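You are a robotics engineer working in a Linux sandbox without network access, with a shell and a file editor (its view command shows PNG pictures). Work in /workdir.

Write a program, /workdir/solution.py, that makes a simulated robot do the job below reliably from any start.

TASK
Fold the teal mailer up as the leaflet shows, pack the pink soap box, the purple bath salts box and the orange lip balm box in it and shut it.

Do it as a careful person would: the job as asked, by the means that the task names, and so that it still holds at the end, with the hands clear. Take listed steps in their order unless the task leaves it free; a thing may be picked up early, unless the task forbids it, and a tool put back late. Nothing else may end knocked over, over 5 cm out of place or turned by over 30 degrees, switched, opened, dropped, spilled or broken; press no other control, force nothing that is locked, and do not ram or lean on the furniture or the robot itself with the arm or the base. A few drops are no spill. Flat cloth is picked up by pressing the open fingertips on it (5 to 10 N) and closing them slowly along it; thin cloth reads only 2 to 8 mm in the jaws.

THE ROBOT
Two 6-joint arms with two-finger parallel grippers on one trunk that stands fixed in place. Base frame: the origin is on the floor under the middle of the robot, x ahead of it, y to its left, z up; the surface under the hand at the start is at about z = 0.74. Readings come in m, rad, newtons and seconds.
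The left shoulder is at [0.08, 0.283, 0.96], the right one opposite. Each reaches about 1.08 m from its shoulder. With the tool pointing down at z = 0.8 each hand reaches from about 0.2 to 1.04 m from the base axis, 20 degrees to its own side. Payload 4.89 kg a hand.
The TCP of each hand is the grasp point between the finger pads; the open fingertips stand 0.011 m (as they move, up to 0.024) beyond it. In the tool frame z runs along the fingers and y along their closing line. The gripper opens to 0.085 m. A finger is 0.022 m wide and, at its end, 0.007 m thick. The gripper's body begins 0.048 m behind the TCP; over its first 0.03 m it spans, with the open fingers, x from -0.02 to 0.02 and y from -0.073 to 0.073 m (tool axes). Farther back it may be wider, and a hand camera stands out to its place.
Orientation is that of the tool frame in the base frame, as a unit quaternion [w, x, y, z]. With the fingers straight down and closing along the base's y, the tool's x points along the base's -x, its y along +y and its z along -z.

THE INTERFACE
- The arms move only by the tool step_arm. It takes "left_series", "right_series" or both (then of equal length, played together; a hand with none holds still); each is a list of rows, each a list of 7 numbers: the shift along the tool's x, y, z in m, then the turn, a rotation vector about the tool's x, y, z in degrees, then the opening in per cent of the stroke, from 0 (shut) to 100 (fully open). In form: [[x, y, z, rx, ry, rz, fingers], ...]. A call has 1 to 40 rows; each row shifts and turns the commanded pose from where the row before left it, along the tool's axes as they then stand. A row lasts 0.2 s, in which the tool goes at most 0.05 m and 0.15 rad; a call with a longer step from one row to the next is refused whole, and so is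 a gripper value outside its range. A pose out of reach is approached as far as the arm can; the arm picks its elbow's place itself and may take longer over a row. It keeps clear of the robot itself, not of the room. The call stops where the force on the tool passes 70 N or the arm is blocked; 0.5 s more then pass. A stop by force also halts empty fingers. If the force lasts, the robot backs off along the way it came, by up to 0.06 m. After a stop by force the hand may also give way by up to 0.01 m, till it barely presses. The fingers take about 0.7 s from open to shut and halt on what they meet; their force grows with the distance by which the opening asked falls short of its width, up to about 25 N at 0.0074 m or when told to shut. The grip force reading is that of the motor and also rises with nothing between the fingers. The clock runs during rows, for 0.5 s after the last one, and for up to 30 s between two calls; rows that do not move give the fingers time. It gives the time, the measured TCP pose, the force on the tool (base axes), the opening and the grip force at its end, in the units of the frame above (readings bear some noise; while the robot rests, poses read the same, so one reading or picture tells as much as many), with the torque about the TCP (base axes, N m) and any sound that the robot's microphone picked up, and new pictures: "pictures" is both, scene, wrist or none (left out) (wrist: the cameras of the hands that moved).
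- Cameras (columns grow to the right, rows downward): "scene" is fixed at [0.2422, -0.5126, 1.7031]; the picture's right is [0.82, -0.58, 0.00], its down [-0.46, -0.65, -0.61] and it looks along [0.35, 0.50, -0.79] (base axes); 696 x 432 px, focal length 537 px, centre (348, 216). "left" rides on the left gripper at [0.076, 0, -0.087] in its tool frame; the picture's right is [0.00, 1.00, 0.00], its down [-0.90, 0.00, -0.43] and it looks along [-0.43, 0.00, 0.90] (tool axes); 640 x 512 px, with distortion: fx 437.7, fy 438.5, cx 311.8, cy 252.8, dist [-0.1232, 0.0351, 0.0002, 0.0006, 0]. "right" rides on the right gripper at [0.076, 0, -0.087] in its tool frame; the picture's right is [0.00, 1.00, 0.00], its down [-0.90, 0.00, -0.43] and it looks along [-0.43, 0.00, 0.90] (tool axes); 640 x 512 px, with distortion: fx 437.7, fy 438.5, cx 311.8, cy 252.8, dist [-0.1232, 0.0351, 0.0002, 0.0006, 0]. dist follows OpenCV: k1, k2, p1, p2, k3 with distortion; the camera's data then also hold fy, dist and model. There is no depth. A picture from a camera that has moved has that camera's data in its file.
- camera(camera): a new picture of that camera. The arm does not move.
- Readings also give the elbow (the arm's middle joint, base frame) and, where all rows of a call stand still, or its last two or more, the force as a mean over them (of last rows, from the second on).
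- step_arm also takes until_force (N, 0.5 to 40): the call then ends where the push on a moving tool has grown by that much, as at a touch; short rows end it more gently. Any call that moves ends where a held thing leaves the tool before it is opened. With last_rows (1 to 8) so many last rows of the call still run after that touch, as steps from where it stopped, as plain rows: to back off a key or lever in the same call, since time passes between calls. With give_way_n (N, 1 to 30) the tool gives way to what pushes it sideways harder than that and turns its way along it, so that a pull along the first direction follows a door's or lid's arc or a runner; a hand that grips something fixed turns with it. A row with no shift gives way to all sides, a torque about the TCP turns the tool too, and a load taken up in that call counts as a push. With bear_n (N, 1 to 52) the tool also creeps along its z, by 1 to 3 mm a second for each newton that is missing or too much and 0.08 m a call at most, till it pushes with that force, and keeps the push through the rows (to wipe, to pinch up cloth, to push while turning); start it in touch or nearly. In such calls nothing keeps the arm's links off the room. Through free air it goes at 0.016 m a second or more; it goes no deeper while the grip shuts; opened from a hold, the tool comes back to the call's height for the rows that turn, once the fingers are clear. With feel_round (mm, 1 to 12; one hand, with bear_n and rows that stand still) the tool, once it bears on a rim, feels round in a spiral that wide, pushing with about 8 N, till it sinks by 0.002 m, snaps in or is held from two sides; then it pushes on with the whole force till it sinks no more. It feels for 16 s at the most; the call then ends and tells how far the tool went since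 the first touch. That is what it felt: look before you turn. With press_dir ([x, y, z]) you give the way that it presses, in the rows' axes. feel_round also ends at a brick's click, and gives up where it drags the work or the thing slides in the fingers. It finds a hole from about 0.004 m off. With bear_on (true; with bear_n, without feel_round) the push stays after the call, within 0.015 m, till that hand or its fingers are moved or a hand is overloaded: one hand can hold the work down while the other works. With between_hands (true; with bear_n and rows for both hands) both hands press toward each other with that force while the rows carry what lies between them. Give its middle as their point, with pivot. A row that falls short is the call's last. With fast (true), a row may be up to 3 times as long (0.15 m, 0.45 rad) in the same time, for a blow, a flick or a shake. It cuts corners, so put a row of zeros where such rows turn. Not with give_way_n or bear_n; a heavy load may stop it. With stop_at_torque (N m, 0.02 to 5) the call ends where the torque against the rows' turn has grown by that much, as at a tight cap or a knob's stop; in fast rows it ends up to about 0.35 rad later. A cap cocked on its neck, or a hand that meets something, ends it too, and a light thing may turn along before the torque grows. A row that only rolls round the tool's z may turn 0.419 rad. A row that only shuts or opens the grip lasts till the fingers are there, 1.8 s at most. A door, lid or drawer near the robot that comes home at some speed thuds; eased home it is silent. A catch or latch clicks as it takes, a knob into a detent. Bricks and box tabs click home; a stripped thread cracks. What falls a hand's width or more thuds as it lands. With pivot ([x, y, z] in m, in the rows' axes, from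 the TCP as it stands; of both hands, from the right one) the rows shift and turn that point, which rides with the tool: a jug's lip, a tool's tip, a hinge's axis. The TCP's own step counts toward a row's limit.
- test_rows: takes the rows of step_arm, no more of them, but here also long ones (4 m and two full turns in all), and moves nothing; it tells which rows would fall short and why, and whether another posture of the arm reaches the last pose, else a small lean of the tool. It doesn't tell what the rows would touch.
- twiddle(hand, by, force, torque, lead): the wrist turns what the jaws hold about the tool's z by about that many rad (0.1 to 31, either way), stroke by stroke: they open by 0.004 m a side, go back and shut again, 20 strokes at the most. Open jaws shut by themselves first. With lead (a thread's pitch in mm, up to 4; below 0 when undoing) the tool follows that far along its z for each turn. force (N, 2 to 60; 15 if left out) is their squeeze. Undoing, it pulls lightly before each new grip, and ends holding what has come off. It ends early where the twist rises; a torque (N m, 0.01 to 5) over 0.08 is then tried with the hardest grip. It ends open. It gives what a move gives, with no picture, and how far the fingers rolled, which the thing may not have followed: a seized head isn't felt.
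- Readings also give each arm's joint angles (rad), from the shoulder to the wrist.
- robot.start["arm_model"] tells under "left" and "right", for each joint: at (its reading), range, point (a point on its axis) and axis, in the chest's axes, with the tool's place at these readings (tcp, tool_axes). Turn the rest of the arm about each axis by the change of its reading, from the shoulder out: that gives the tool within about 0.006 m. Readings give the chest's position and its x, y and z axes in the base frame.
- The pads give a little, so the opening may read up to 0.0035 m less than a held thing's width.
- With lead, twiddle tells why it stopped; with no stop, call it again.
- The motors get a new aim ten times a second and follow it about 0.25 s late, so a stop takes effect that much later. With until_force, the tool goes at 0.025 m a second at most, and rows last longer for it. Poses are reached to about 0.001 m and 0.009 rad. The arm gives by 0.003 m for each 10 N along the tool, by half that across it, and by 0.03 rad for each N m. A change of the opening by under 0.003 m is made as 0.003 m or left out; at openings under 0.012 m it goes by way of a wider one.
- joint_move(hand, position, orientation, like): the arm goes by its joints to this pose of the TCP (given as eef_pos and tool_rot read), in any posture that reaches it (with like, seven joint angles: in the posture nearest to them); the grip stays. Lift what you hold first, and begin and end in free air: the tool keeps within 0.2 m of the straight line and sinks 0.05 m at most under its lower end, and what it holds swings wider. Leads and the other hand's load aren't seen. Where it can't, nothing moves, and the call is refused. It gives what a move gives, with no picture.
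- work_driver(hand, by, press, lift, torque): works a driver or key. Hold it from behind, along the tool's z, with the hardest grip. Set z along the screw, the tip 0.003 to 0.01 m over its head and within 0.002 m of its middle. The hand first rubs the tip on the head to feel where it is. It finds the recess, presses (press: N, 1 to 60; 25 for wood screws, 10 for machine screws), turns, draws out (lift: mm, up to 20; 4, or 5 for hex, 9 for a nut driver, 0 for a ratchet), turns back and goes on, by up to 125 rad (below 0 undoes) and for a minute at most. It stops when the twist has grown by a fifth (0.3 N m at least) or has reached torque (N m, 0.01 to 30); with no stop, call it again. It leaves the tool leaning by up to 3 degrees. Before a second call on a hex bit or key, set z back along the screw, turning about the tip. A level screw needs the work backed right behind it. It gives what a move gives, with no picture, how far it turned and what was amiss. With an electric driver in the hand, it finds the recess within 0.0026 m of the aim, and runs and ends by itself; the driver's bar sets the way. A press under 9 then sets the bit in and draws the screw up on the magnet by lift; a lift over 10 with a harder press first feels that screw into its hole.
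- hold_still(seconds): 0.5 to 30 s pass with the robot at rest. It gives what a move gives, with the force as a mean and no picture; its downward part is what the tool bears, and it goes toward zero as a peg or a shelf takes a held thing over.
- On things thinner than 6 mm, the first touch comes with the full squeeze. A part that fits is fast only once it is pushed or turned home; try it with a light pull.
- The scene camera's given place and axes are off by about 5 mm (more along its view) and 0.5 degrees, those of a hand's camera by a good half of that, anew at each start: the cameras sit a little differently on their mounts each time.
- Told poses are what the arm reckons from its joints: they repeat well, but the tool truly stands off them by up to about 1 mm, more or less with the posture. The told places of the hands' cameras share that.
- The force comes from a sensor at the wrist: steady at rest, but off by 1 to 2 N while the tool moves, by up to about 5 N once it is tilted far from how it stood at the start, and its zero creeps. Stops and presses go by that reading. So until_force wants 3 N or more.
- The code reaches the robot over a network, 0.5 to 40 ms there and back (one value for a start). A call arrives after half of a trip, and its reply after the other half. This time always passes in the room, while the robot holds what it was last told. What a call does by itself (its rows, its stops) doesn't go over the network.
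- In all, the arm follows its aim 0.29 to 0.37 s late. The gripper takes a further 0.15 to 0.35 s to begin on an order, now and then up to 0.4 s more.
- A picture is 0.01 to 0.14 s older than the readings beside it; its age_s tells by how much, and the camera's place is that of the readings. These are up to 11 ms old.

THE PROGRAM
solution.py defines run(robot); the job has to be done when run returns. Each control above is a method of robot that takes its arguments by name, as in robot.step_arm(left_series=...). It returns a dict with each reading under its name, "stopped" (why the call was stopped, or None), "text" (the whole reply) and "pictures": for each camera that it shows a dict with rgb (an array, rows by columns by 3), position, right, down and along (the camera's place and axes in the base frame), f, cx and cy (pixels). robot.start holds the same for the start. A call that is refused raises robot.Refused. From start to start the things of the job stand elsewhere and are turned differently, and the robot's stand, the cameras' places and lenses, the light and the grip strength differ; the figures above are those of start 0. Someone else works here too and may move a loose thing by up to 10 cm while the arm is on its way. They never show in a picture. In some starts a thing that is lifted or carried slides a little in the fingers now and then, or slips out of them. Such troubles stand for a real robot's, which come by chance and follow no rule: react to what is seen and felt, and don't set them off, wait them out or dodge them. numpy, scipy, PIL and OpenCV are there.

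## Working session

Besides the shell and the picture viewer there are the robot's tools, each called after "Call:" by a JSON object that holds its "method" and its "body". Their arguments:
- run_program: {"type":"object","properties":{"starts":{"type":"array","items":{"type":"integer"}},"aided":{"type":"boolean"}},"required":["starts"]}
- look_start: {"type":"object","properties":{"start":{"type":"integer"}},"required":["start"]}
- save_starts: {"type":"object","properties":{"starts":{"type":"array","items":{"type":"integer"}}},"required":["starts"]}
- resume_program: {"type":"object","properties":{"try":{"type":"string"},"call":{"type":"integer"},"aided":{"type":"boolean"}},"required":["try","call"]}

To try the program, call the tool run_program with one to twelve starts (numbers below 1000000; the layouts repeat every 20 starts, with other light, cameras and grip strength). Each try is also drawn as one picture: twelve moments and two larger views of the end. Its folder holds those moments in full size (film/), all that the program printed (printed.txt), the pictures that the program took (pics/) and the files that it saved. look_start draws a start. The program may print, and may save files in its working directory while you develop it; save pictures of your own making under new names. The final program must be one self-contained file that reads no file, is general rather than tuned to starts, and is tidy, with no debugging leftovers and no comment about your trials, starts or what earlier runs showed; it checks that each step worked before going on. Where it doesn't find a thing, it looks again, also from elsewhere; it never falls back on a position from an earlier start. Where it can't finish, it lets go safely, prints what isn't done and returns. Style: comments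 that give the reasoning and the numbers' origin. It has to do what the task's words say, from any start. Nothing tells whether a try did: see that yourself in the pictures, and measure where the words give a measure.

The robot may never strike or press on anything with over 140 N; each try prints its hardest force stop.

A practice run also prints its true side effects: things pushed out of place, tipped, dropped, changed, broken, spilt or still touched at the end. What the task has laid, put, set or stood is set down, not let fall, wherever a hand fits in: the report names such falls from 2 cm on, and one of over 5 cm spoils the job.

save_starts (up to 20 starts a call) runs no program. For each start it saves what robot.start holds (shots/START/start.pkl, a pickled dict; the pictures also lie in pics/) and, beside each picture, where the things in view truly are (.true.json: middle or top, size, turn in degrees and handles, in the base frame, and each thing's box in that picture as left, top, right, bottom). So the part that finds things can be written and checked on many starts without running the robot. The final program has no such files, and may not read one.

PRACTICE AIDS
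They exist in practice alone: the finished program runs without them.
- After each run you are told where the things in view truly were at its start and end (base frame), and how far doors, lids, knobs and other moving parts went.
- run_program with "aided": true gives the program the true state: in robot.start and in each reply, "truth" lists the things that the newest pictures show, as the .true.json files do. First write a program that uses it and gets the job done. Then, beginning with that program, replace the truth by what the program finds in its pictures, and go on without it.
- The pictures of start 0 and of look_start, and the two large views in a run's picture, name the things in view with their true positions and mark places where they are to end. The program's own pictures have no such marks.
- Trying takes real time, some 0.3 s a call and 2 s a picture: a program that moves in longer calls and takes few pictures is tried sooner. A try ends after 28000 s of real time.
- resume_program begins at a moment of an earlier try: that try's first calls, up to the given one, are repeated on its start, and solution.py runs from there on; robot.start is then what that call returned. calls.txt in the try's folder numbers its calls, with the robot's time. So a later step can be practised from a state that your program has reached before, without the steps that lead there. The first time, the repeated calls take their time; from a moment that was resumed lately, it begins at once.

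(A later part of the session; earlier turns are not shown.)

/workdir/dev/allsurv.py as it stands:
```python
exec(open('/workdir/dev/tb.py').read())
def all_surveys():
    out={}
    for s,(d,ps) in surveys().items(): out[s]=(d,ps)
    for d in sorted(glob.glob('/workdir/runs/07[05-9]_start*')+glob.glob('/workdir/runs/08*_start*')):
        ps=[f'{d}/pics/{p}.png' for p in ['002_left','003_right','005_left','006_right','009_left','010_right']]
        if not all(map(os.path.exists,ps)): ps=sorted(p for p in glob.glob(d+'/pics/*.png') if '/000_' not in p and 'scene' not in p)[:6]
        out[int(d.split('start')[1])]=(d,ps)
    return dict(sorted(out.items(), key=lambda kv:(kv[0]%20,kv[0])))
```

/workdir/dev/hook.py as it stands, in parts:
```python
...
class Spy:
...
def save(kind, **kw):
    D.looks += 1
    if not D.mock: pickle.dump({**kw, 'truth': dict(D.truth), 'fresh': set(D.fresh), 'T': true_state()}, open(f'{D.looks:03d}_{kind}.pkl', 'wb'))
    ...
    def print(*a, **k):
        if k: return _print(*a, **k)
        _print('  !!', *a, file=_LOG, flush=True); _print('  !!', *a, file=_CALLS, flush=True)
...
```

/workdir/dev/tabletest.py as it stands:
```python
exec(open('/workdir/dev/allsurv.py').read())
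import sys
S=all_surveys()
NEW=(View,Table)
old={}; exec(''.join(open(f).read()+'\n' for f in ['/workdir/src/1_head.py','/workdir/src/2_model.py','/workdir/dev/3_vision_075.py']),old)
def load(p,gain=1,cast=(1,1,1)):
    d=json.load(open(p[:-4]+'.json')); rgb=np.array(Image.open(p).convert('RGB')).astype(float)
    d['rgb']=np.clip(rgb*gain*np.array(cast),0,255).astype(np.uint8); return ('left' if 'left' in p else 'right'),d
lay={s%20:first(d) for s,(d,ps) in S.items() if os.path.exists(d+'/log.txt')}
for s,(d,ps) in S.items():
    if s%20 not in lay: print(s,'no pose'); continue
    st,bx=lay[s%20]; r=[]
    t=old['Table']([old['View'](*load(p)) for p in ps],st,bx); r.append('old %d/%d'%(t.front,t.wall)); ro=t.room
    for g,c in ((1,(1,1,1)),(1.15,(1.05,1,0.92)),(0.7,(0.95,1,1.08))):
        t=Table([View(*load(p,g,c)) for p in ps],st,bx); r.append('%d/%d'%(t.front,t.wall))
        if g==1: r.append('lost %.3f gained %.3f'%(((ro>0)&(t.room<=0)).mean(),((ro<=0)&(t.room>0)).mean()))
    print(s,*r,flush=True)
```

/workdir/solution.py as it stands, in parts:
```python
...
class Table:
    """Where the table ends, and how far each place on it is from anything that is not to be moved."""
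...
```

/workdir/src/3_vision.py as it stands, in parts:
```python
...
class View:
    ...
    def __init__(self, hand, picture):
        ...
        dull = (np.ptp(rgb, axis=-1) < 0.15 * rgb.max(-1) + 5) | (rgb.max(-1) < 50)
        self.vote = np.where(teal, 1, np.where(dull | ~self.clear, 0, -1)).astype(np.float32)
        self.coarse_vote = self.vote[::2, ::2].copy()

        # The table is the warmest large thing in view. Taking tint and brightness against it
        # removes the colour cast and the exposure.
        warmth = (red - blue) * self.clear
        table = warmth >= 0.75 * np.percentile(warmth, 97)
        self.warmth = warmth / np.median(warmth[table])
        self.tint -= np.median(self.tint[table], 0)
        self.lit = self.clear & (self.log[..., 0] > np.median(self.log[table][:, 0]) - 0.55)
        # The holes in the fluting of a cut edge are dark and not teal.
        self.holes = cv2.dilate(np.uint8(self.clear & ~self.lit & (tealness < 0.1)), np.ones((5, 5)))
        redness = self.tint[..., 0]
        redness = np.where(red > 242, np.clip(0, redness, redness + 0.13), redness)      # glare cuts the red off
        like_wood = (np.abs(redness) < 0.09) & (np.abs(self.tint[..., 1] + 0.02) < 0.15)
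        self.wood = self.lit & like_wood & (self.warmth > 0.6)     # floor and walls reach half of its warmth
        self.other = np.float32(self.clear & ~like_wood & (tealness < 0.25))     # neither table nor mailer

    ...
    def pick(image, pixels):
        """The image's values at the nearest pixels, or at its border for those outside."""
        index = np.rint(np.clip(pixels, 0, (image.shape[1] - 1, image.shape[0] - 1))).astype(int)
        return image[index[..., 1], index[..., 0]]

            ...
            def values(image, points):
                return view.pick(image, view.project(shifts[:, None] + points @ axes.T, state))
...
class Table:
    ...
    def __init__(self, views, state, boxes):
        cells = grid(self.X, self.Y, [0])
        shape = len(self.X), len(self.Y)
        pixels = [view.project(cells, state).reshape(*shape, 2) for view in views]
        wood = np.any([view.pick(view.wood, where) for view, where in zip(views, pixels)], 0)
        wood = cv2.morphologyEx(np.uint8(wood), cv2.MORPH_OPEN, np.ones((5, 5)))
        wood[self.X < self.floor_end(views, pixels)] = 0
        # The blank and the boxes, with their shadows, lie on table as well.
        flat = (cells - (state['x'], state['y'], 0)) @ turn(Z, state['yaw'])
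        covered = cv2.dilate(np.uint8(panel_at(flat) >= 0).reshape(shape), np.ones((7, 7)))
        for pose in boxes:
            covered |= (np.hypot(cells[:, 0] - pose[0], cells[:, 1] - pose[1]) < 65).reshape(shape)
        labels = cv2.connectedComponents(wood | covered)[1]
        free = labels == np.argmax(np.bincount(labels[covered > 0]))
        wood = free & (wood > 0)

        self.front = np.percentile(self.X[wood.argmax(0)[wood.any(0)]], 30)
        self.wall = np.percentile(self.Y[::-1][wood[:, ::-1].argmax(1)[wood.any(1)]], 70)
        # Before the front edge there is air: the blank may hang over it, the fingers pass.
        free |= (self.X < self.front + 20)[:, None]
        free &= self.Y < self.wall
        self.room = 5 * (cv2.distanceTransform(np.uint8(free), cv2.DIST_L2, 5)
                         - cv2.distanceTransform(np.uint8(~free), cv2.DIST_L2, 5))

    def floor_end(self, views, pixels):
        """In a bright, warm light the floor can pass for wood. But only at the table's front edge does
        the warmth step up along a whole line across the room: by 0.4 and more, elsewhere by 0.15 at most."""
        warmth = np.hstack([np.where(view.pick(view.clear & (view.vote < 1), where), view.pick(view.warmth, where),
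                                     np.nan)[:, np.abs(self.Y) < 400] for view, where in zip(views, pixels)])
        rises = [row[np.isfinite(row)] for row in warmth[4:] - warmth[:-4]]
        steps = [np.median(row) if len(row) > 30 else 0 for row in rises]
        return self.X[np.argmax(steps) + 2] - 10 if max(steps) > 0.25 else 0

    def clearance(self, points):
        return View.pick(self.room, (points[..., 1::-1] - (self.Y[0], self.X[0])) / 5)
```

```bash
cd /workdir; cat > /tmp/e.py <<'E'
import re
p='/workdir/src/3_vision.py'; s=open(p).read()
def rep(a,b):
    global s
    assert s.count(a)==1,a
    s=s.replace(a,b)
rep("""        self.warmth = warmth / np.median(warmth[table])
""","")
rep("""        self.wood = self.lit & like_wood & (self.warmth > 0.6)     # floor and walls reach half of its warmth
""","""        self.wood = self.lit & like_wood & (warmth > 0.6 * np.median(warmth[table]))    # floor and walls: 0.5
""")
rep("self.floor_end(views, pixels)]","self.floor_end(views, pixels, state['x'])]")
a=s.index("    def floor_end("); b=s.index("    def clearance(")
s=s[:a]+'''    def floor_end(self, views, pixels, mailer_x):
        """In a bright, warm light the floor can pass for wood. But it is darker: the table's front edge
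        is the last line across the room, before the mailer, where the brightness rises by a third or so."""
        bare = [view.pick(np.where(view.clear & (view.vote < 1), view.log[..., 1], np.nan), where)
                for view, where in zip(views, pixels)]
        bright = np.hstack([values[:, np.abs(self.Y) < 400] for values in bare])
        rises = [row[np.isfinite(row)] for row in bright[4:] - bright[:-4]]
        return max((x for x, row in zip(self.X, rises) if x < mailer_x and len(row) > 30 and np.median(row) > 0.12),
                   default=0) - 5

'''+s[b:]
open(p,'w').write(s)
E
python3 /tmp/e.py; sed -i 's/(1.15,(1.05,1,0.92)),(0.7/(1.15,(1.05,1,0.92)),(1.3,(1.05,1,0.92)),(0.7/' dev/tabletest.py; python3 dev/tabletest.py | sed 's/lost //; s/gained //'
```

```text
0 old 295/585 295/585 0.002 0.000 295/585 295/585 295/585
100 old 300/585 300/585 0.001 0.000 300/585 300/585 300/585
1 old 345/585 350/585 0.000 0.001 350/585 350/585 350/585
101 old 345/585 345/585 0.001 0.000 345/585 345/585 345/580
2 old 395/590 395/590 0.001 0.000 395/590 400/590 395/590
22 old 400/580 400/580 0.001 0.000 400/580 400/580 400/580
102 old 395/585 400/585 0.001 0.001 400/585 395/585 400/585
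142 old 395/590 400/590 0.001 0.001 400/590 395/590 400/590
3 old 200/575 200/575 0.000 0.000 200/575 200/575 200/575
23 old 205/585 205/585 0.001 0.000 205/585 205/585 205/585
123 old 195/580 200/580 0.001 0.001 200/565 340/565 205/585
4 old 350/630 350/630 0.001 0.000 350/630 350/630 350/630
24 old 350/630 350/630 0.002 0.000 350/630 350/630 350/630
124 old 345/640 350/640 0.002 0.001 350/640 345/640 350/640
5 old 200/585 200/585 0.002 0.000 200/585 200/570 200/585
105 old 195/580 200/580 0.000 0.001 200/580 195/575 200/580
6 old 495/640 495/635 0.004 0.000 495/635 490/640 495/635
26 old 495/635 500/630 0.004 0.001 495/635 495/635 500/630
126 old 495/640 500/640 0.001 0.001 495/640 500/640 500/640
7 old 295/590 295/585 0.003 0.000 295/590 300/590 295/590
107 old 300/585 300/585 0.001 0.000 300/585 300/570 300/585
8 old 200/585 200/585 0.001 0.000 200/585 200/570 200/585
108 old 205/580 205/580 0.000 0.000 205/580 205/580 205/580
9 old 490/585 490/585 0.001 0.000 490/585 500/585 490/585
109 old 495/585 495/585 0.001 0.000 495/585 495/585 495/585
10 old 300/635 300/635 0.001 0.000 300/635 300/635 300/635
30 old 305/635 305/635 0.001 0.000 305/635 305/620 305/635
130 old 300/640 300/640 0.001 0.000 300/640 300/640 300/640
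11 old 490/635 490/635 0.000 0.000 490/635 490/635 490/635
111 old 495/635 495/635 0.002 0.000 495/635 495/635 495/635
151 old 495/635 495/635 0.001 0.000 495/635 495/635 495/635
12 old 300/585 300/585 0.001 0.000 300/585 305/585 305/585
112 old 300/585 300/585 0.000 0.000 300/585 300/565 300/585
132 old 295/585 295/585 0.001 0.000 295/585 295/585 295/585
13 old 300/585 300/585 0.001 0.000 300/585 300/585 300/585
33 old 305/585 305/585 0.001 0.000 305/570 305/575 305/585
133 old 300/585 300/580 0.004 0.000 300/580 300/580 300/580
34 old 490/580 490/580 0.001 0.000 491/580 505/580 495/580
114 old 495/580 495/580 0.001 0.000 495/580 495/580 495/580
154 old 300/575 490/575 0.002 0.085 490/575 500/575 490/575
35 old 300/630 300/630 0.002 0.000 300/630 305/630 300/630
115 old 295/635 300/635 0.002 0.001 295/635 300/635 300/635
36 old 395/585 395/585 0.001 0.000 395/585 395/585 395/585
136 old 395/585 400/585 0.002 0.001 395/585 395/585 400/585
37 old 205/580 205/580 0.001 0.000 205/580 205/580 205/580
137 old 200/585 200/585 0.000 0.000 200/585 200/585 200/585
38 old 395/585 395/585 0.001 0.000 395/585 400/585 395/585
118 old 400/585 400/580 0.004 0.000 400/585 400/565 400/580
19 old 300/635 300/635 0.001 0.000 300/635 300/620 300/635
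39 old 300/640 300/640 0.001 0.000 300/640 300/640 300/640
139 old 305/640 305/640 0.001 0.000 305/640 305/640 305/640
```

```bash
cd /workdir; dev/mk final; python3 -c "import ast;ast.parse(open('solution.py').read())"; awk 'length>120' solution.py | head; cat > dev/packed.py <<'E'
import sys,glob
from PIL import Image,ImageDraw
ds=sorted(glob.glob(f'/workdir/runs/{sys.argv[1]}_start*')); W,H=320,200
im=Image.new('RGB',(4*W,((len(ds)+3)//4)*H))
for i,d in enumerate(ds):
    p=sorted(glob.glob(d+'/pics/*_right.png'))[-int(sys.argv[2]) if len(sys.argv)>2 else -2]
    a=Image.open(p).crop((80,20,560,320)).resize((W,H)); ImageDraw.Draw(a).text((3,3),d.split('start')[1],fill=(255,255,0)); im.paste(a,((i%4)*W,(i//4)*H))
im.save('/tmp/packed.png')
E
python3 dev/packed.py 075
```

```text
            pixels, normal, strength = view.crossings(place(state), along, shading, state, np.array([-2.5, -1, 0, 1, 2.5]))
            jump = np.linalg.norm(values(view.log, place[rim] + across) - values(view.log, place[rim] - across), axis=-1)
            score += ((jump / (jump + 0.25) * values(view.clear, place[rim])).mean(1) + 0.5 * values(mask, inside).mean(1)
CURL = 70                          # an inner wall bent this far does not slip under a fingertip that lifts the outer wall by it
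RAISED = 85                        # a stiff inner crease takes the outer wall some degrees further than the finger's way
    thickness = max((across * flat_dir(155) + up * flat_dir(65)) @ push for across, up in ((0, 0), (5, 0), (13, 6), (13, 30)))
    contact = hinge + np.interp(roll, (60, 172), (42, 44)) * flat_dir(outer + roll) - CARD / 2 * flat_dir(outer + roll + 90)
    return side_pose(side, inner + width / 2 * flat_dir(-tilt), tilt, width, np.interp(roll, (133, 160), (LID_LEAN, PALM_LEAN)))
    ends = np.array([(97.5 * side, end * (56.5 + 55.5 * cos(wall) - 38 * sin(wall)), CARD / 2 + 55.5 * sin(wall) + 38 * cos(wall))
            if self.find_mailer(views, 340, 180) and all([self.find_box(name, views, (650, 50), 600) for name in ITEMS]):
```

View /tmp/packed.png

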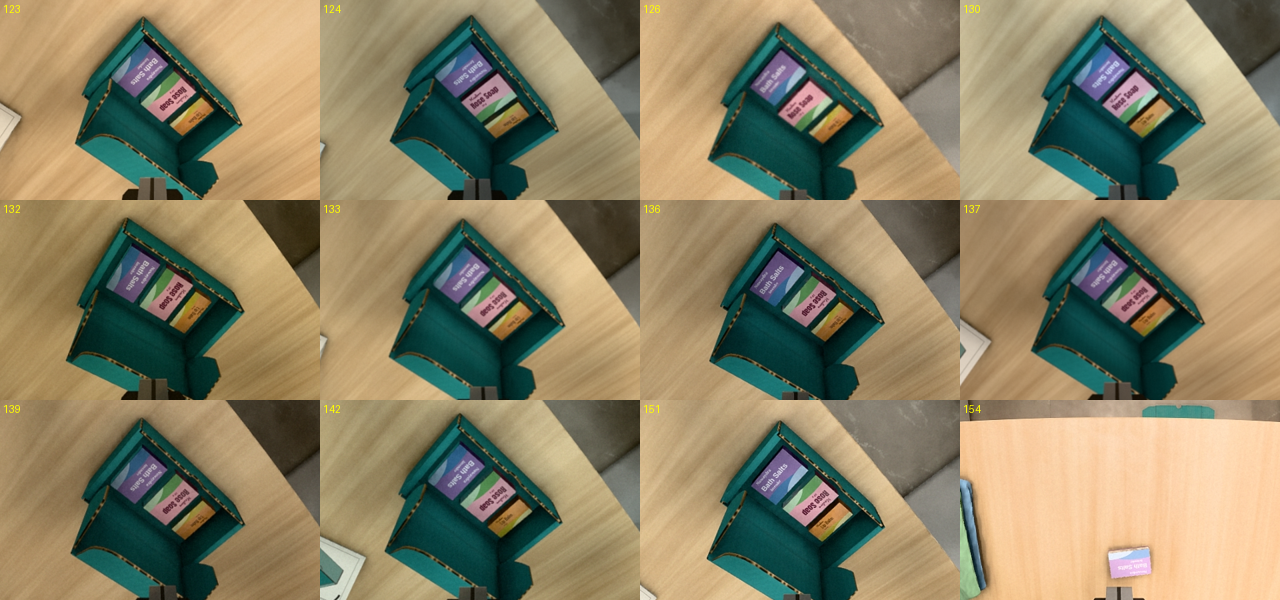

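Call:
{"method": "save_starts", "body": {"starts": [160,161,162,163,164,165,166,167,168,169,170,171,172,173,174,175,176,177,178,179]}}

```text
shots/160: start.pkl, pics/000_scene.true.json, pics/000_right.true.json, pics/000_left.true.json
shots/161: start.pkl, pics/000_scene.true.json, pics/000_right.true.json, pics/000_left.true.json
shots/162: start.pkl, pics/000_scene.true.json, pics/000_right.true.json, pics/000_left.true.json
shots/163: start.pkl, pics/000_scene.true.json, pics/000_right.true.json, pics/000_left.true.json
shots/164: start.pkl, pics/000_scene.true.json, pics/000_right.true.json, pics/000_left.true.json
shots/165: start.pkl, pics/000_scene.true.json, pics/000_right.true.json, pics/000_left.true.json
shots/166: start.pkl, pics/000_scene.true.json, pics/000_right.true.json, pics/000_left.true.json
shots/167: start.pkl, pics/000_scene.true.json, pics/000_right.true.json, pics/000_left.true.json
shots/168: start.pkl, pics/000_scene.true.json, pics/000_right.true.json, pics/000_left.true.json
shots/169: start.pkl, pics/000_scene.true.json, pics/000_right.true.json, pics/000_left.true.json
shots/170: start.pkl, pics/000_scene.true.json, pics/000_right.true.json, pics/000_left.true.json
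shots/171: start.pkl, pics/000_scene.true.json, pics/000_right.true.json, pics/000_left.true.json
shots/172: start.pkl, pics/000_scene.true.json, pics/000_right.true.json, pics/000_left.true.json
shots/173: start.pkl, pics/000_scene.true.json, pics/000_right.true.json, pics/000_left.true.json
shots/174: start.pkl, pics/000_scene.true.json, pics/000_right.true.json, pics/000_left.true.json
shots/175: start.pkl, pics/000_scene.true.json, pics/000_right.true.json, pics/000_left.true.json
shots/176: start.pkl, pics/000_scene.true.json, pics/000_right.true.json, pics/000_left.true.json
shots/177: start.pkl, pics/000_scene.true.json, pics/000_right.true.json, pics/000_left.true.json
shots/178: start.pkl, pics/000_scene.true.json, pics/000_right.true.json, pics/000_left.true.json
shots/179: start.pkl, pics/000_scene.true.json, pics/000_right.true.json, pics/000_left.true.json
```

Call:
{"method": "save_starts", "body": {"starts": [180,181,182,183,184,185,186,187,188,189,190,191,192,193,194,195,196,197,198,199]}}

```text
shots/180: start.pkl, pics/000_scene.true.json, pics/000_right.true.json, pics/000_left.true.json
shots/181: start.pkl, pics/000_scene.true.json, pics/000_right.true.json, pics/000_left.true.json
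shots/182: start.pkl, pics/000_scene.true.json, pics/000_right.true.json, pics/000_left.true.json
shots/183: start.pkl, pics/000_scene.true.json, pics/000_right.true.json, pics/000_left.true.json
shots/184: start.pkl, pics/000_scene.true.json, pics/000_right.true.json, pics/000_left.true.json
shots/185: start.pkl, pics/000_scene.true.json, pics/000_right.true.json, pics/000_left.true.json
shots/186: start.pkl, pics/000_scene.true.json, pics/000_right.true.json, pics/000_left.true.json
shots/187: start.pkl, pics/000_scene.true.json, pics/000_right.true.json, pics/000_left.true.json
shots/188: start.pkl, pics/000_scene.true.json, pics/000_right.true.json, pics/000_left.true.json
shots/189: start.pkl, pics/000_scene.true.json, pics/000_right.true.json, pics/000_left.true.json
shots/190: start.pkl, pics/000_scene.true.json, pics/000_right.true.json, pics/000_left.true.json
shots/191: start.pkl, pics/000_scene.true.json, pics/000_right.true.json, pics/000_left.true.json
shots/192: start.pkl, pics/000_scene.true.json, pics/000_right.true.json, pics/000_left.true.json
shots/193: start.pkl, pics/000_scene.true.json, pics/000_right.true.json, pics/000_left.true.json
shots/194: start.pkl, pics/000_scene.true.json, pics/000_right.true.json, pics/000_left.true.json
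shots/195: start.pkl, pics/000_scene.true.json, pics/000_right.true.json, pics/000_left.true.json
shots/196: start.pkl, pics/000_scene.true.json, pics/000_right.true.json, pics/000_left.true.json
shots/197: start.pkl, pics/000_scene.true.json, pics/000_right.true.json, pics/000_left.true.json
shots/198: start.pkl, pics/000_scene.true.json, pics/000_right.true.json, pics/000_left.true.json
shots/199: start.pkl, pics/000_scene.true.json, pics/000_right.true.json, pics/000_left.true.json
```

Call:
{"method": "save_starts", "body": {"starts": [206,209,211,214,226,229,231,234,246,249,251,254,266,269,271,274,286,289,154,34]}}

```text
shots/206: start.pkl, pics/000_scene.true.json, pics/000_right.true.json, pics/000_left.true.json
shots/209: start.pkl, pics/000_scene.true.json, pics/000_right.true.json, pics/000_left.true.json
shots/211: start.pkl, pics/000_scene.true.json, pics/000_right.true.json, pics/000_left.true.json
shots/214: start.pkl, pics/000_scene.true.json, pics/000_right.true.json, pics/000_left.true.json
shots/226: start.pkl, pics/000_scene.true.json, pics/000_right.true.json, pics/000_left.true.json
shots/229: start.pkl, pics/000_scene.true.json, pics/000_right.true.json, pics/000_left.true.json
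shots/231: start.pkl, pics/000_scene.true.json, pics/000_right.true.json, pics/000_left.true.json
shots/234: start.pkl, pics/000_scene.true.json, pics/000_right.true.json, pics/000_left.true.json
shots/246: start.pkl, pics/000_scene.true.json, pics/000_right.true.json, pics/000_left.true.json
shots/249: start.pkl, pics/000_scene.true.json, pics/000_right.true.json, pics/000_left.true.json
shots/251: start.pkl, pics/000_scene.true.json, pics/000_right.true.json, pics/000_left.true.json
shots/254: start.pkl, pics/000_scene.true.json, pics/000_right.true.json, pics/000_left.true.json
shots/266: start.pkl, pics/000_scene.true.json, pics/000_right.true.json, pics/000_left.true.json
shots/269: start.pkl, pics/000_scene.true.json, pics/000_right.true.json, pics/000_left.true.json
shots/271: start.pkl, pics/000_scene.true.json, pics/000_right.true.json, pics/000_left.true.json
shots/274: start.pkl, pics/000_scene.true.json, pics/000_right.true.json, pics/000_left.true.json
shots/286: start.pkl, pics/000_scene.true.json, pics/000_right.true.json, pics/000_left.true.json
shots/289: start.pkl, pics/000_scene.true.json, pics/000_right.true.json, pics/000_left.true.json
shots/154: start.pkl, pics/000_scene.true.json, pics/000_right.true.json, pics/000_left.true.json
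shots/34: start.pkl, pics/000_scene.true.json, pics/000_right.true.json, pics/000_left.true.json
```

```bash
cd /workdir; cat > /tmp/a.py <<'E'
import glob,numpy as np,cv2
from PIL import Image
rows=[]
for d in glob.glob('/workdir/shots/*'):
    s=int(d.split('/')[-1]); r=[s]
    for h in ('left','right'):
        a=np.array(Image.open(f'{d}/pics/000_{h}.png').convert('RGB')).astype(np.float32); g=cv2.GaussianBlur(a,(0,0),1.5)
        w=g[:260,:,0]-g[:260,:,2]; m=w>=0.75*np.percentile(w,98); c=np.median(g[:260][m],0)
        noise=np.median(np.abs((a-g)[:260][m]))
        r+=[c[0],np.log(c[0]/c[1]),np.log(c[2]/c[1]),noise]
    rows.append(r)
R=np.array(rows)
names=['Lred','Lr/g','Lb/g','Lnoise','Rred','Rr/g','Rb/g','Rnoise']
for k,n in enumerate(names):
    o=np.argsort(R[:,k+1]); f=lambda i:'%d:%.2f'%(R[i,0],R[i,k+1])
    print(n,'low',*map(f,o[:5]),' high',*map(f,o[-5:]), ' 154:',R[R[:,0]==154,k+1].round(2),'34:',R[R[:,0]==34,k+1].round(2))
E
python3 /tmp/a.py
```

```text
Lred low 170:168.22 164:168.96 2:175.39 249:177.93 163:181.31  high 160:247.97 34:248.01 165:251.41 234:253.63 199:254.34  154: [225.95] 34: [248.01]
Lr/g low 286:0.10 14:0.11 172:0.11 174:0.11 254:0.12  high 19:0.23 164:0.24 180:0.27 186:0.27 181:0.28  154: [0.2] 34: [0.19]
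Lb/g low 180:-0.43 193:-0.42 168:-0.42 2:-0.41 186:-0.40  high 254:-0.24 172:-0.24 169:-0.24 14:-0.21 286:-0.20  154: [-0.31] 34: [-0.29]
Lnoise low 166:0.57 3:0.58 1:0.58 289:0.61 254:0.62  high 172:1.43 180:1.44 251:1.47 286:1.58 186:1.60  154: [0.75] 34: [1.33]
Rred low 179:161.98 177:168.14 163:170.08 269:178.28 193:178.31  high 168:247.55 154:253.60 34:253.94 187:254.19 160:254.73  154: [253.6] 34: [253.94]
Rr/g low 170:0.09 226:0.09 190:0.09 269:0.10 286:0.11  high 254:0.21 189:0.21 271:0.22 165:0.22 180:0.25  154: [0.2] 34: [0.14]
Rb/g low 180:-0.41 168:-0.39 160:-0.38 193:-0.38 249:-0.38  high 172:-0.24 12:-0.23 190:-0.21 286:-0.20 14:-0.19  154: [-0.28] 34: [-0.3]
Rnoise low 160:0.46 199:0.50 269:0.60 164:0.61 15:0.63  high 289:1.51 2:1.54 254:1.57 170:1.63 163:1.63  154: [0.98] 34: [1.06]
```

Call:
{"method": "run_program", "body": {"starts": [154,199,160,187,234,170,163,180,286,186,269,251]}}

```text
start 154: the program ran to its end; ended at 1004 s after 433 calls; force stops 0; side effects: none; picture: runs/079_start154/film.png
truly, at the start (base frame, m): teal mailer middle [0.664, 0.241, 0.741], turned -94.0 degrees; pink soap box middle [0.861, 0.505, 0.75], turned 135.0 degrees; teal mailer inside top [0.668, 0.241, 0.743], turned -94.0 degrees; purple bath salts box middle [0.735, -0.048, 0.749], turned -83.0 degrees; orange lip balm box middle [0.953, -0.042, 0.749], turned 18.0 degrees; teal mailer left front ear middle [0.584, 0.362, 0.741], turned to -0.0 degrees (shut 90.0, open 0.0); teal mailer right inner wall middle [0.651, 0.045, 0.741], turned to 0.0 degrees (shut 90.0, open 0.0); teal mailer right wall top middle [0.654, 0.08, 0.741], turned to 0.0 degrees (shut 90.0, open 0.0); teal mailer front wall middle [0.576, 0.247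, 0.741], turned to 0.0 degrees (shut 90.0, open 0.0); teal mailer left wall top middle [0.675, 0.403, 0.741], turned to 0.0 degrees (shut 90.0, open 0.0); teal mailer left outer wall middle [0.672, 0.367, 0.741], turned to -0.0 degrees (shut 90.0, open 0.0); teal mailer left inner wall middle [0.677, 0.438, 0.741], turned to 0.0 degrees (shut 90.0, open 0.0); teal mailer right outer wall middle [0.656, 0.116, 0.741], turned to -0.0 degrees (shut 90.0, open 0.0); teal mailer right front ear middle [0.569, 0.132, 0.741], turned to -0.0 degrees (shut 90.0, open 0.0); teal mailer right back ear middle [0.744, 0.121, 0.741], turned to 0.0 degrees (shut 90.0, open 0.0); small folded green t-shirt middle [0.703, -0.403, 0.771], turned -89.0 degrees
truly, at the end (base frame, m): teal mailer middle [0.593, 0.031, 0.741], turned -83.0 degrees; teal mailer left wall top middle [0.582, 0.12, 0.806], turned to 93.1 degrees (shut 90.0, open 0.0); teal mailer right wall top middle [0.604, -0.059, 0.806], turned to 93.7 degrees (shut 90.0, open 0.0); teal mailer lid middle [0.593, 0.031, 0.806], turned to 89.3 degrees (shut 90.0, open 0.0); teal mailer left lid wing middle [0.583, 0.112, 0.782], turned to 90.4 degrees (shut 90.0, open 0.0); teal mailer right lid wing middle [0.603, -0.051, 0.782], turned to 89.0 degrees (shut 90.0, open 0.0); teal mailer left inner wall middle [0.582, 0.116, 0.774], turned to 86.3 degrees (shut 90.0, open 0.0); teal mailer left outer wall middle [0.581, 0.123, 0.774], turned to 89.6 degrees (shut 90.0, open 0.0); teal mailer right front ear middle [0.572, -0.063, 0.773], turned to 89.5 degrees (shut 90.0, open 0.0); teal mailer tuck flap middle [0.539, 0.024, 0.777], turned to 90.3 degrees (shut 90.0, open 0.0); teal mailer right inner wall middle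 [0.603, -0.055, 0.774], turned to 85.7 degrees (shut 90.0, open 0.0); teal mailer right outer wall middle [0.604, -0.062, 0.774], turned to 89.6 degrees (shut 90.0, open 0.0); teal mailer front wall middle [0.536, 0.024, 0.774], turned to 89.2 degrees (shut 90.0, open 0.0); teal mailer back wall middle [0.648, 0.037, 0.774], turned to 91.1 degrees (shut 90.0, open 0.0)
truly, parts that move: teal mailer left front ear turns from 90 (shut) to 0 (open) degrees: -0 at the start, -5 to 145.9 on the way, 89.5 at the end; teal mailer right inner wall turns from 90 (shut) to 0 (open) degrees: 0 at the start, 0 to 123.2 on the way, 85.7 at the end; teal mailer right wall top turns from 90 (shut) to 0 (open) degrees: 0 at the start, -0.7 to 93.7 on the way, 93.7 at the end; teal mailer front wall turns from 90 (shut) to 0 (open) degrees: 0 at the start, 0 to 137.3 on the way, 89.2 at the end; teal mailer left wall top turns from 90 (shut) to 0 (open) degrees: 0 at the start, -0.1 to 94.3 on the way, 93.1 at the end; teal mailer left outer wall turns from 90 (shut) to 0 (open) degrees: -0 at the start, -0 to 90.5 on the way, 89.6 at the end; teal mailer left inner wall turns from 90 (shut) to 0 (open) degrees: 0 at the start, 0 to 124 on the way, 86.3 at the end; teal mailer right outer wall turns from 90 (shut) to 0 (open) degrees: -0 at the start, -0 to 96.6 on the way, 89.6 at the end
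The mailer is folded, packed and shut.

start 199: the program ran to its end; ended at 861 s after 356 calls; force stops 0; side effects: none; picture: runs/079_start199/film.png
truly, at the start (base frame, m): teal mailer middle [0.442, 0.231, 0.741], turned -87.0 degrees; pink soap box middle [0.66, 0.445, 0.75], turned 78.0 degrees; teal mailer inside top [0.446, 0.232, 0.743], turned -87.0 degrees; purple bath salts box middle [0.641, 0.035, 0.749], turned -85.0 degrees; orange lip balm box middle [0.652, -0.165, 0.749], turned -42.0 degrees; teal mailer right inner wall middle [0.454, 0.034, 0.741], turned to 0.0 degrees (shut 90.0, open 0.0); teal mailer left back ear middle [0.523, 0.351, 0.741], turned to 0.0 degrees (shut 90.0, open 0.0); teal mailer right back ear middle [0.536, 0.121, 0.741], turned to 0.0 degrees (shut 90.0, open 0.0); teal mailer right wall top middle [0.452, 0.07, 0.741], turned to 0.0 degrees (shut 90.0, open 0.0); teal mailer left lid wing middle [0.613, 0.347, 0.741], turned to 0.0 degrees (shut 90.0, open 0.0); teal mailer left outer wall middle [0.435, 0.357, 0.741], turned to -0.0 degrees (shut 90.0, open 0.0); teal mailer left wall top middle [0.433, 0.393, 0.741], turned to 0.0 degrees (shut 90.0, open 0.0); teal mailer right lid wing middle [0.625, 0.136, 0.741], turned to 0.0 degrees (shut 90.0, open 0.0); teal mailer right outer wall middle [0.45, 0.105, 0.741], turned to -0.0 degrees (shut 90.0, open 0.0); teal mailer left inner wall middle [0.431, 0.428, 0.741], turned to 0.0 degrees (shut 90.0, open 0.0); teal mailer back wall middle [0.531, 0.236, 0.741], turned to -0.0 degrees (shut 90.0, open 0.0)
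truly, at the end (base frame, m): teal mailer middle [0.45, 0.076, 0.741], turned -85.0 degrees; teal mailer left wall top middle [0.442, 0.165, 0.806], turned to 93.5 degrees (shut 90.0, open 0.0); teal mailer right wall top middle [0.457, -0.014, 0.807], turned to 89.0 degrees (shut 90.0, open 0.0); teal mailer lid middle [0.45, 0.076, 0.806], turned to 89.4 degrees (shut 90.0, open 0.0); teal mailer left lid wing middle [0.443, 0.158, 0.782], turned to 89.2 degrees (shut 90.0, open 0.0); teal mailer right lid wing middle [0.457, -0.007, 0.782], turned to 89.0 degrees (shut 90.0, open 0.0); teal mailer right front ear middle [0.425, -0.017, 0.773], turned to 89.5 degrees (shut 90.0, open 0.0); teal mailer left inner wall middle [0.443, 0.162, 0.774], turned to 85.9 degrees (shut 90.0, open 0.0); teal mailer left outer wall middle [0.442, 0.169, 0.774], turned to 89.6 degrees (shut 90.0, open 0.0); teal mailer tuck flap middle [0.396, 0.071, 0.777], turned to 90.2 degrees (shut 90.0, open 0.0); teal mailer right inner wall middle [0.457, -0.011, 0.775], turned to 90.3 degrees (shut 90.0, open 0.0); teal mailer right outer wall middle [0.457, -0.018, 0.774], turned to 89.6 degrees (shut 90.0, open 0.0); teal mailer front wall middle [0.393, 0.071, 0.774], turned to 89.3 degrees (shut 90.0, open 0.0); teal mailer back wall middle [0.505, 0.08, 0.774], turned to 91.0 degrees (shut 90.0, open 0.0)
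truly, parts that move: teal mailer right inner wall turns from 90 (shut) to 0 (open) degrees: 0 at the start, 0 to 122.7 on the way, 90.3 at the end; teal mailer left back ear turns from 90 (shut) to 0 (open) degrees: 0 at the start, -1.1 to 141.2 on the way, 89.5 at the end; teal mailer right back ear turns from 90 (shut) to 0 (open) degrees: 0 at the start, -6.6 to 141.2 on the way, 89.5 at the end; teal mailer right wall top turns from 90 (shut) to 0 (open) degrees: 0 at the start, -0.4 to 90 on the way, 89 at the end; teal mailer left lid wing turns from 90 (shut) to 0 (open) degrees: 0 at the start, -0.8 to 157.1 on the way, 89.2 at the end; teal mailer left outer wall turns from 90 (shut) to 0 (open) degrees: -0 at the start, -0 to 90.4 on the way, 89.6 at the end; teal mailer left wall top turns from 90 (shut) to 0 (open) degrees: 0 at the start, -0.1 to 98.9 on the way, 93.5 at the end; teal mailer right lid wing turns from 90 (shut) to 0 (open) degrees: 0 at the start, -1.4 to 155.6 on the way, 89 at the end
The mailer is folded, packed and shut.

start 160: the program ran to its end; ended at 879 s after 370 calls; force stops 0; side effects: none; picture: runs/079_start160/film.png
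truly, at the start (base frame, m): teal mailer middle [0.478, 0.18, 0.741], turned -87.0 degrees; pink soap box middle [0.616, 0.372, 0.75], turned 18.0 degrees; teal mailer inside top [0.482, 0.18, 0.743], turned -87.0 degrees; purple bath salts box middle [0.638, -0.033, 0.749], turned -104.0 degrees; orange lip balm box middle [0.736, -0.009, 0.749], turned 108.0 degrees; teal mailer left back ear middle [0.559, 0.3, 0.741], turned to 0.0 degrees (shut 90.0, open 0.0); teal mailer left inner wall middle [0.467, 0.377, 0.741], turned to 0.0 degrees (shut 90.0, open 0.0); teal mailer left wall top middle [0.469, 0.342, 0.741], turned to 0.0 degrees (shut 90.0, open 0.0); teal mailer left lid wing middle [0.648, 0.295, 0.741], turned to 0.0 degrees (shut 90.0, open 0.0); teal mailer left outer wall middle [0.471, 0.306, 0.741], turned to -0.0 degrees (shut 90.0, open 0.0); teal mailer right inner wall middle [0.489, -0.017, 0.741], turned to 0.0 degrees (shut 90.0, open 0.0); teal mailer right wall top middle [0.487, 0.018, 0.741], turned to 0.0 degrees (shut 90.0, open 0.0); teal mailer back wall middle [0.567, 0.185, 0.741], turned to -0.0 degrees (shut 90.0, open 0.0); teal mailer left front ear middle [0.384, 0.29, 0.741], turned to -0.0 degrees (shut 90.0, open 0.0); teal mailer lid middle [0.654, 0.19, 0.741], turned to -0.0 degrees (shut 90.0, open 0.0); teal mailer right outer wall middle [0.485, 0.054, 0.741], turned to -0.0 degrees (shut 90.0, open 0.0)
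truly, at the end (base frame, m): teal mailer middle [0.456, 0.037, 0.741], turned -86.0 degrees; teal mailer left wall top middle [0.45, 0.127, 0.806], turned to 93.2 degrees (shut 90.0, open 0.0); teal mailer right wall top middle [0.461, -0.053, 0.806], turned to 94.8 degrees (shut 90.0, open 0.0); teal mailer lid middle [0.456, 0.037, 0.805], turned to 90.3 degrees (shut 90.0, open 0.0); teal mailer left lid wing middle [0.451, 0.119, 0.781], turned to 89.8 degrees (shut 90.0, open 0.0); teal mailer right lid wing middle [0.461, -0.046, 0.781], turned to 88.0 degrees (shut 90.0, open 0.0); teal mailer right front ear middle [0.429, -0.055, 0.773], turned to 89.5 degrees (shut 90.0, open 0.0); teal mailer left inner wall middle [0.45, 0.123, 0.774], turned to 86.2 degrees (shut 90.0, open 0.0); teal mailer left outer wall middle [0.45, 0.13, 0.774], turned to 89.6 degrees (shut 90.0, open 0.0); teal mailer right inner wall middle [0.461, -0.05, 0.774], turned to 85.5 degrees (shut 90.0, open 0.0); teal mailer right outer wall middle [0.461, -0.056, 0.774], turned to 89.6 degrees (shut 90.0, open 0.0); teal mailer tuck flap middle [0.402, 0.034, 0.775], turned to 89.3 degrees (shut 90.0, open 0.0); teal mailer front wall middle [0.399, 0.033, 0.774], turned to 89.2 degrees (shut 90.0, open 0.0); teal mailer back wall middle [0.511, 0.041, 0.774], turned to 91.1 degrees (shut 90.0, open 0.0)
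truly, parts that move: teal mailer left back ear turns from 90 (shut) to 0 (open) degrees: 0 at the start, -1.2 to 141.4 on the way, 89.5 at the end; teal mailer left inner wall turns from 90 (shut) to 0 (open) degrees: 0 at the start, 0 to 106.4 on the way, 86.2 at the end; teal mailer left wall top turns from 90 (shut) to 0 (open) degrees: 0 at the start, 0 to 94.6 on the way, 93.2 at the end; teal mailer left lid wing turns from 90 (shut) to 0 (open) degrees: 0 at the start, -1.4 to 157.8 on the way, 89.8 at the end; teal mailer left outer wall turns from 90 (shut) to 0 (open) degrees: -0 at the start, -0 to 90.4 on the way, 89.6 at the end; teal mailer right inner wall turns from 90 (shut) to 0 (open) degrees: 0 at the start, 0 to 124.7 on the way, 85.5 at the end; teal mailer right wall top turns from 90 (shut) to 0 (open) degrees: 0 at the start, -0.4 to 94.9 on the way, 94.8 at the end; teal mailer back wall turns from 90 (shut) to 0 (open) degrees: -0 at the start, -0 to 91.1 on the way, 91.1 at the end
The mailer is folded, packed and shut.

start 187: the program ran to its end; ended at 1159 s after 686 calls; force stops 1, the hardest at 82 N; side effects: none; picture: runs/079_start187/film.png
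truly, at the start (base frame, m): teal mailer middle [0.408, 0.163, 0.741], turned -93.0 degrees; pink soap box middle [0.625, 0.359, 0.75], turned -13.0 degrees; teal mailer inside top [0.412, 0.162, 0.743], turned -93.0 degrees; purple bath salts box middle [0.574, -0.062, 0.749], turned -116.0 degrees; orange lip balm box middle [0.615, -0.217, 0.749], turned 144.0 degrees; teal mailer left lid wing middle [0.59, 0.26, 0.741], turned to 0.0 degrees (shut 90.0, open 0.0); teal mailer left back ear middle [0.502, 0.273, 0.741], turned to 0.0 degrees (shut 90.0, open 0.0); teal mailer tuck flap middle [0.668, 0.149, 0.741], turned to -0.0 degrees (shut 90.0, open 0.0); teal mailer right inner wall middle [0.398, -0.034, 0.741], turned to 0.0 degrees (shut 90.0, open 0.0); teal mailer right lid wing middle [0.579, 0.048, 0.741], turned to 0.0 degrees (shut 90.0, open 0.0); teal mailer right back ear middle [0.49, 0.043, 0.741], turned to 0.0 degrees (shut 90.0, open 0.0); teal mailer lid middle [0.585, 0.154, 0.741], turned to -0.0 degrees (shut 90.0, open 0.0); teal mailer left inner wall middle [0.418, 0.36, 0.741], turned to 0.0 degrees (shut 90.0, open 0.0); teal mailer right wall top middle [0.4, 0.001, 0.741], turned to 0.0 degrees (shut 90.0, open 0.0); teal mailer left wall top middle [0.416, 0.324, 0.741], turned to 0.0 degrees (shut 90.0, open 0.0); teal mailer right outer wall middle [0.402, 0.037, 0.741], turned to -0.0 degrees (shut 90.0, open 0.0)
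truly, at the end (base frame, m): teal mailer middle [0.45, 0.031, 0.741], turned -85.0 degrees; pink soap box middle [0.613, 0.361, 0.75], turned -16.0 degrees; teal mailer inside top [0.454, 0.031, 0.743], turned -85.0 degrees; purple bath salts box middle [0.455, -0.014, 0.752], turned -176.0 degrees; orange lip balm box middle [0.615, -0.217, 0.749], turned 144.0 degrees; teal mailer tuck flap middle [0.498, 0.035, 0.944], turned to 13.5 degrees (shut 90.0, open 0.0); teal mailer left lid wing middle [0.498, 0.141, 0.862], turned to -1.0 degrees (shut 90.0, open 0.0); teal mailer right lid wing middle [0.516, -0.07, 0.862], turned to -1.3 degrees (shut 90.0, open 0.0); teal mailer lid middle [0.506, 0.035, 0.861], turned to 1.7 degrees (shut 90.0, open 0.0); teal mailer left wall top middle [0.443, 0.121, 0.806], turned to 93.5 degrees (shut 90.0, open 0.0); teal mailer right wall top middle [0.458, -0.059, 0.806], turned to 93.2 degrees (shut 90.0, open 0.0); teal mailer left front ear middle [0.411, 0.118, 0.773], turned to 89.5 degrees (shut 90.0, open 0.0); teal mailer right front ear middle [0.426, -0.062, 0.773], turned to 89.5 degrees (shut 90.0, open 0.0); teal mailer left inner wall middle [0.443, 0.117, 0.774], turned to 85.9 degrees (shut 90.0, open 0.0); teal mailer left outer wall middle [0.442, 0.124, 0.774], turned to 89.6 degrees (shut 90.0, open 0.0); teal mailer right inner wall middle [0.457, -0.055, 0.774], turned to 86.2 degrees (shut 90.0, open 0.0)
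truly, parts that move: teal mailer left lid wing turns from 90 (shut) to 0 (open) degrees: 0 at the start, -1 to 1.5 on the way, -1 at the end; teal mailer left back ear turns from 90 (shut) to 0 (open) degrees: 0 at the start, -1.1 to 141.4 on the way, 89.5 at the end; teal mailer tuck flap turns from 90 (shut) to 0 (open) degrees: -0 at the start, -0 to 26.2 on the way, 13.5 at the end; teal mailer right inner wall turns from 90 (shut) to 0 (open) degrees: 0 at the start, 0 to 122.1 on the way, 86.2 at the end; teal mailer right lid wing turns from 90 (shut) to 0 (open) degrees: 0 at the start, -1.3 to 0.1 on the way, -1.3 at the end; teal mailer right back ear turns from 90 (shut) to 0 (open) degrees: 0 at the start, -5.4 to 141.4 on the way, 89.5 at the end; teal mailer lid turns from 90 (shut) to 0 (open) degrees: -0 at the start, -0 to 22.1 on the way, 1.7 at the end; teal mailer left inner wall turns from 90 (shut) to 0 (open) degrees: 0 at the start, 0 to 110.2 on the way, 85.9 at the end
fold the front wall up: stopped in row 3 (left hand): the force on the tool passed its limit at 82 N (the readings are from after the stop); the commanded pose is now the measured one
pack the orange lip balm box: the fingers met something above the table
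pack the orange lip balm box: the fingers met something above the table
pack the orange lip balm box: the fingers met something above the table
pack the orange lip balm box: the fingers met something above the table
pack the orange lip balm box: the fingers met something above the table
pack the orange lip balm box: the box is not between the fingers
pack the orange lip balm box: the box is not between the fingers
pack the orange lip balm box: the box is not between the fingers
Stopped: could not pack the orange lip balm box. Not done: pack the orange lip balm box, pack the pink soap box, fold the right wing in, fold the left wing in, fold the flap in, shut the lid.

start 234: the program ran to its end; ended at 943 s after 405 calls; force stops 0; side effects: none; picture: runs/079_start234/film.png
truly, at the start (base frame, m): teal mailer middle [0.664, 0.241, 0.741], turned -94.0 degrees; pink soap box middle [0.861, 0.505, 0.75], turned 135.0 degrees; teal mailer inside top [0.668, 0.241, 0.743], turned -94.0 degrees; purple bath salts box middle [0.735, -0.048, 0.749], turned -83.0 degrees; orange lip balm box middle [0.953, -0.042, 0.749], turned 18.0 degrees; teal mailer right inner wall middle [0.651, 0.045, 0.741], turned to 0.0 degrees (shut 90.0, open 0.0); teal mailer right wall top middle [0.654, 0.08, 0.741], turned to 0.0 degrees (shut 90.0, open 0.0); teal mailer left front ear middle [0.584, 0.362, 0.741], turned to -0.0 degrees (shut 90.0, open 0.0); teal mailer right outer wall middle [0.656, 0.116, 0.741], turned to -0.0 degrees (shut 90.0, open 0.0); teal mailer right front ear middle [0.569, 0.132, 0.741], turned to -0.0 degrees (shut 90.0, open 0.0); teal mailer right back ear middle [0.744, 0.121, 0.741], turned to 0.0 degrees (shut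 90.0, open 0.0); teal mailer front wall middle [0.576, 0.247, 0.741], turned to 0.0 degrees (shut 90.0, open 0.0); teal mailer left wall top middle [0.675, 0.403, 0.741], turned to 0.0 degrees (shut 90.0, open 0.0); teal mailer left outer wall middle [0.672, 0.367, 0.741], turned to -0.0 degrees (shut 90.0, open 0.0); teal mailer left inner wall middle [0.677, 0.438, 0.741], turned to 0.0 degrees (shut 90.0, open 0.0); teal mailer right lid wing middle [0.833, 0.124, 0.741], turned to 0.0 degrees (shut 90.0, open 0.0)
truly, at the end (base frame, m): teal mailer middle [0.588, 0.04, 0.741], turned -84.0 degrees; teal mailer left wall top middle [0.578, 0.129, 0.806], turned to 93.5 degrees (shut 90.0, open 0.0); teal mailer right wall top middle [0.598, -0.05, 0.806], turned to 93.5 degrees (shut 90.0, open 0.0); teal mailer lid middle [0.588, 0.04, 0.807], turned to 88.7 degrees (shut 90.0, open 0.0); teal mailer left lid wing middle [0.579, 0.121, 0.783], turned to 89.9 degrees (shut 90.0, open 0.0); teal mailer right lid wing middle [0.597, -0.042, 0.783], turned to 89.0 degrees (shut 90.0, open 0.0); teal mailer right front ear middle [0.567, -0.053, 0.773], turned to 89.5 degrees (shut 90.0, open 0.0); teal mailer left inner wall middle [0.578, 0.125, 0.774], turned to 85.8 degrees (shut 90.0, open 0.0); teal mailer left outer wall middle [0.577, 0.133, 0.774], turned to 89.6 degrees (shut 90.0, open 0.0); teal mailer tuck flap middle [0.534, 0.034, 0.778], turned to 90.9 degrees (shut 90.0, open 0.0); teal mailer right inner wall middle [0.598, -0.046, 0.774], turned to 85.9 degrees (shut 90.0, open 0.0); teal mailer right outer wall middle [0.599, -0.053, 0.774], turned to 89.6 degrees (shut 90.0, open 0.0); teal mailer front wall middle [0.532, 0.033, 0.774],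 turned to 89.4 degrees (shut 90.0, open 0.0); teal mailer back wall middle [0.644, 0.046, 0.774], turned to 91.0 degrees (shut 90.0, open 0.0)
truly, parts that move: teal mailer right inner wall turns from 90 (shut) to 0 (open) degrees: 0 at the start, 0 to 123.2 on the way, 85.9 at the end; teal mailer right wall top turns from 90 (shut) to 0 (open) degrees: 0 at the start, -0.5 to 95 on the way, 93.5 at the end; teal mailer left front ear turns from 90 (shut) to 0 (open) degrees: -0 at the start, -5.2 to 145 on the way, 89.5 at the end; teal mailer right outer wall turns from 90 (shut) to 0 (open) degrees: -0 at the start, -0 to 96.9 on the way, 89.6 at the end; teal mailer right front ear turns from 90 (shut) to 0 (open) degrees: -0 at the start, -5.2 to 146.4 on the way, 89.5 at the end; teal mailer right back ear turns from 90 (shut) to 0 (open) degrees: 0 at the start, -5.7 to 135.5 on the way, 89.5 at the end; teal mailer front wall turns from 90 (shut) to 0 (open) degrees: 0 at the start, 0 to 137.4 on the way, 89.4 at the end; teal mailer left wall top turns from 90 (shut) to 0 (open) degrees: 0 at the start, 0 to 96.9 on the way, 93.5 at the end
The mailer is folded, packed and shut.

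start 170: the program ran to its end; ended at 958 s after 412 calls; force stops 0; side effects: none; picture: runs/079_start170/film.png
truly, at the start (base frame, m): teal mailer middle [0.539, 0.219, 0.741], turned 18.0 degrees; pink soap box middle [0.668, 0.481, 0.75], turned -36.0 degrees; teal mailer inside top [0.538, 0.223, 0.743], turned 18.0 degrees; purple bath salts box middle [0.565, -0.001, 0.749], turned 11.0 degrees; orange lip balm box middle [0.629, -0.125, 0.749], turned -159.0 degrees; teal mailer right lid wing middle [0.586, 0.42, 0.741], turned to 0.0 degrees (shut 90.0, open 0.0); teal mailer lid middle [0.485, 0.387, 0.741], turned to -0.0 degrees (shut 90.0, open 0.0); teal mailer right back ear middle [0.622, 0.338, 0.741], turned to 0.0 degrees (shut 90.0, open 0.0); teal mailer tuck flap middle [0.459, 0.467, 0.741], turned to -0.0 degrees (shut 90.0, open 0.0); teal mailer back wall middle [0.512, 0.304, 0.741], turned to -0.0 degrees (shut 90.0, open 0.0); teal mailer right outer wall middle [0.659, 0.258, 0.741], turned to -0.0 degrees (shut 90.0, open 0.0); teal mailer right wall top middle [0.693, 0.269, 0.741], turned to 0.0 degrees (shut 90.0, open 0.0); teal mailer left lid wing middle [0.384, 0.355, 0.741], turned to 0.0 degrees (shut 90.0, open 0.0); teal mailer front wall middle [0.566, 0.135, 0.741], turned to 0.0 degrees (shut 90.0, open 0.0); teal mailer right inner wall middle [0.727, 0.28, 0.741], turned to 0.0 degrees (shut 90.0, open 0.0); teal mailer left front ear middle [0.456, 0.101, 0.741], turned to -0.0 degrees (shut 90.0, open 0.0)
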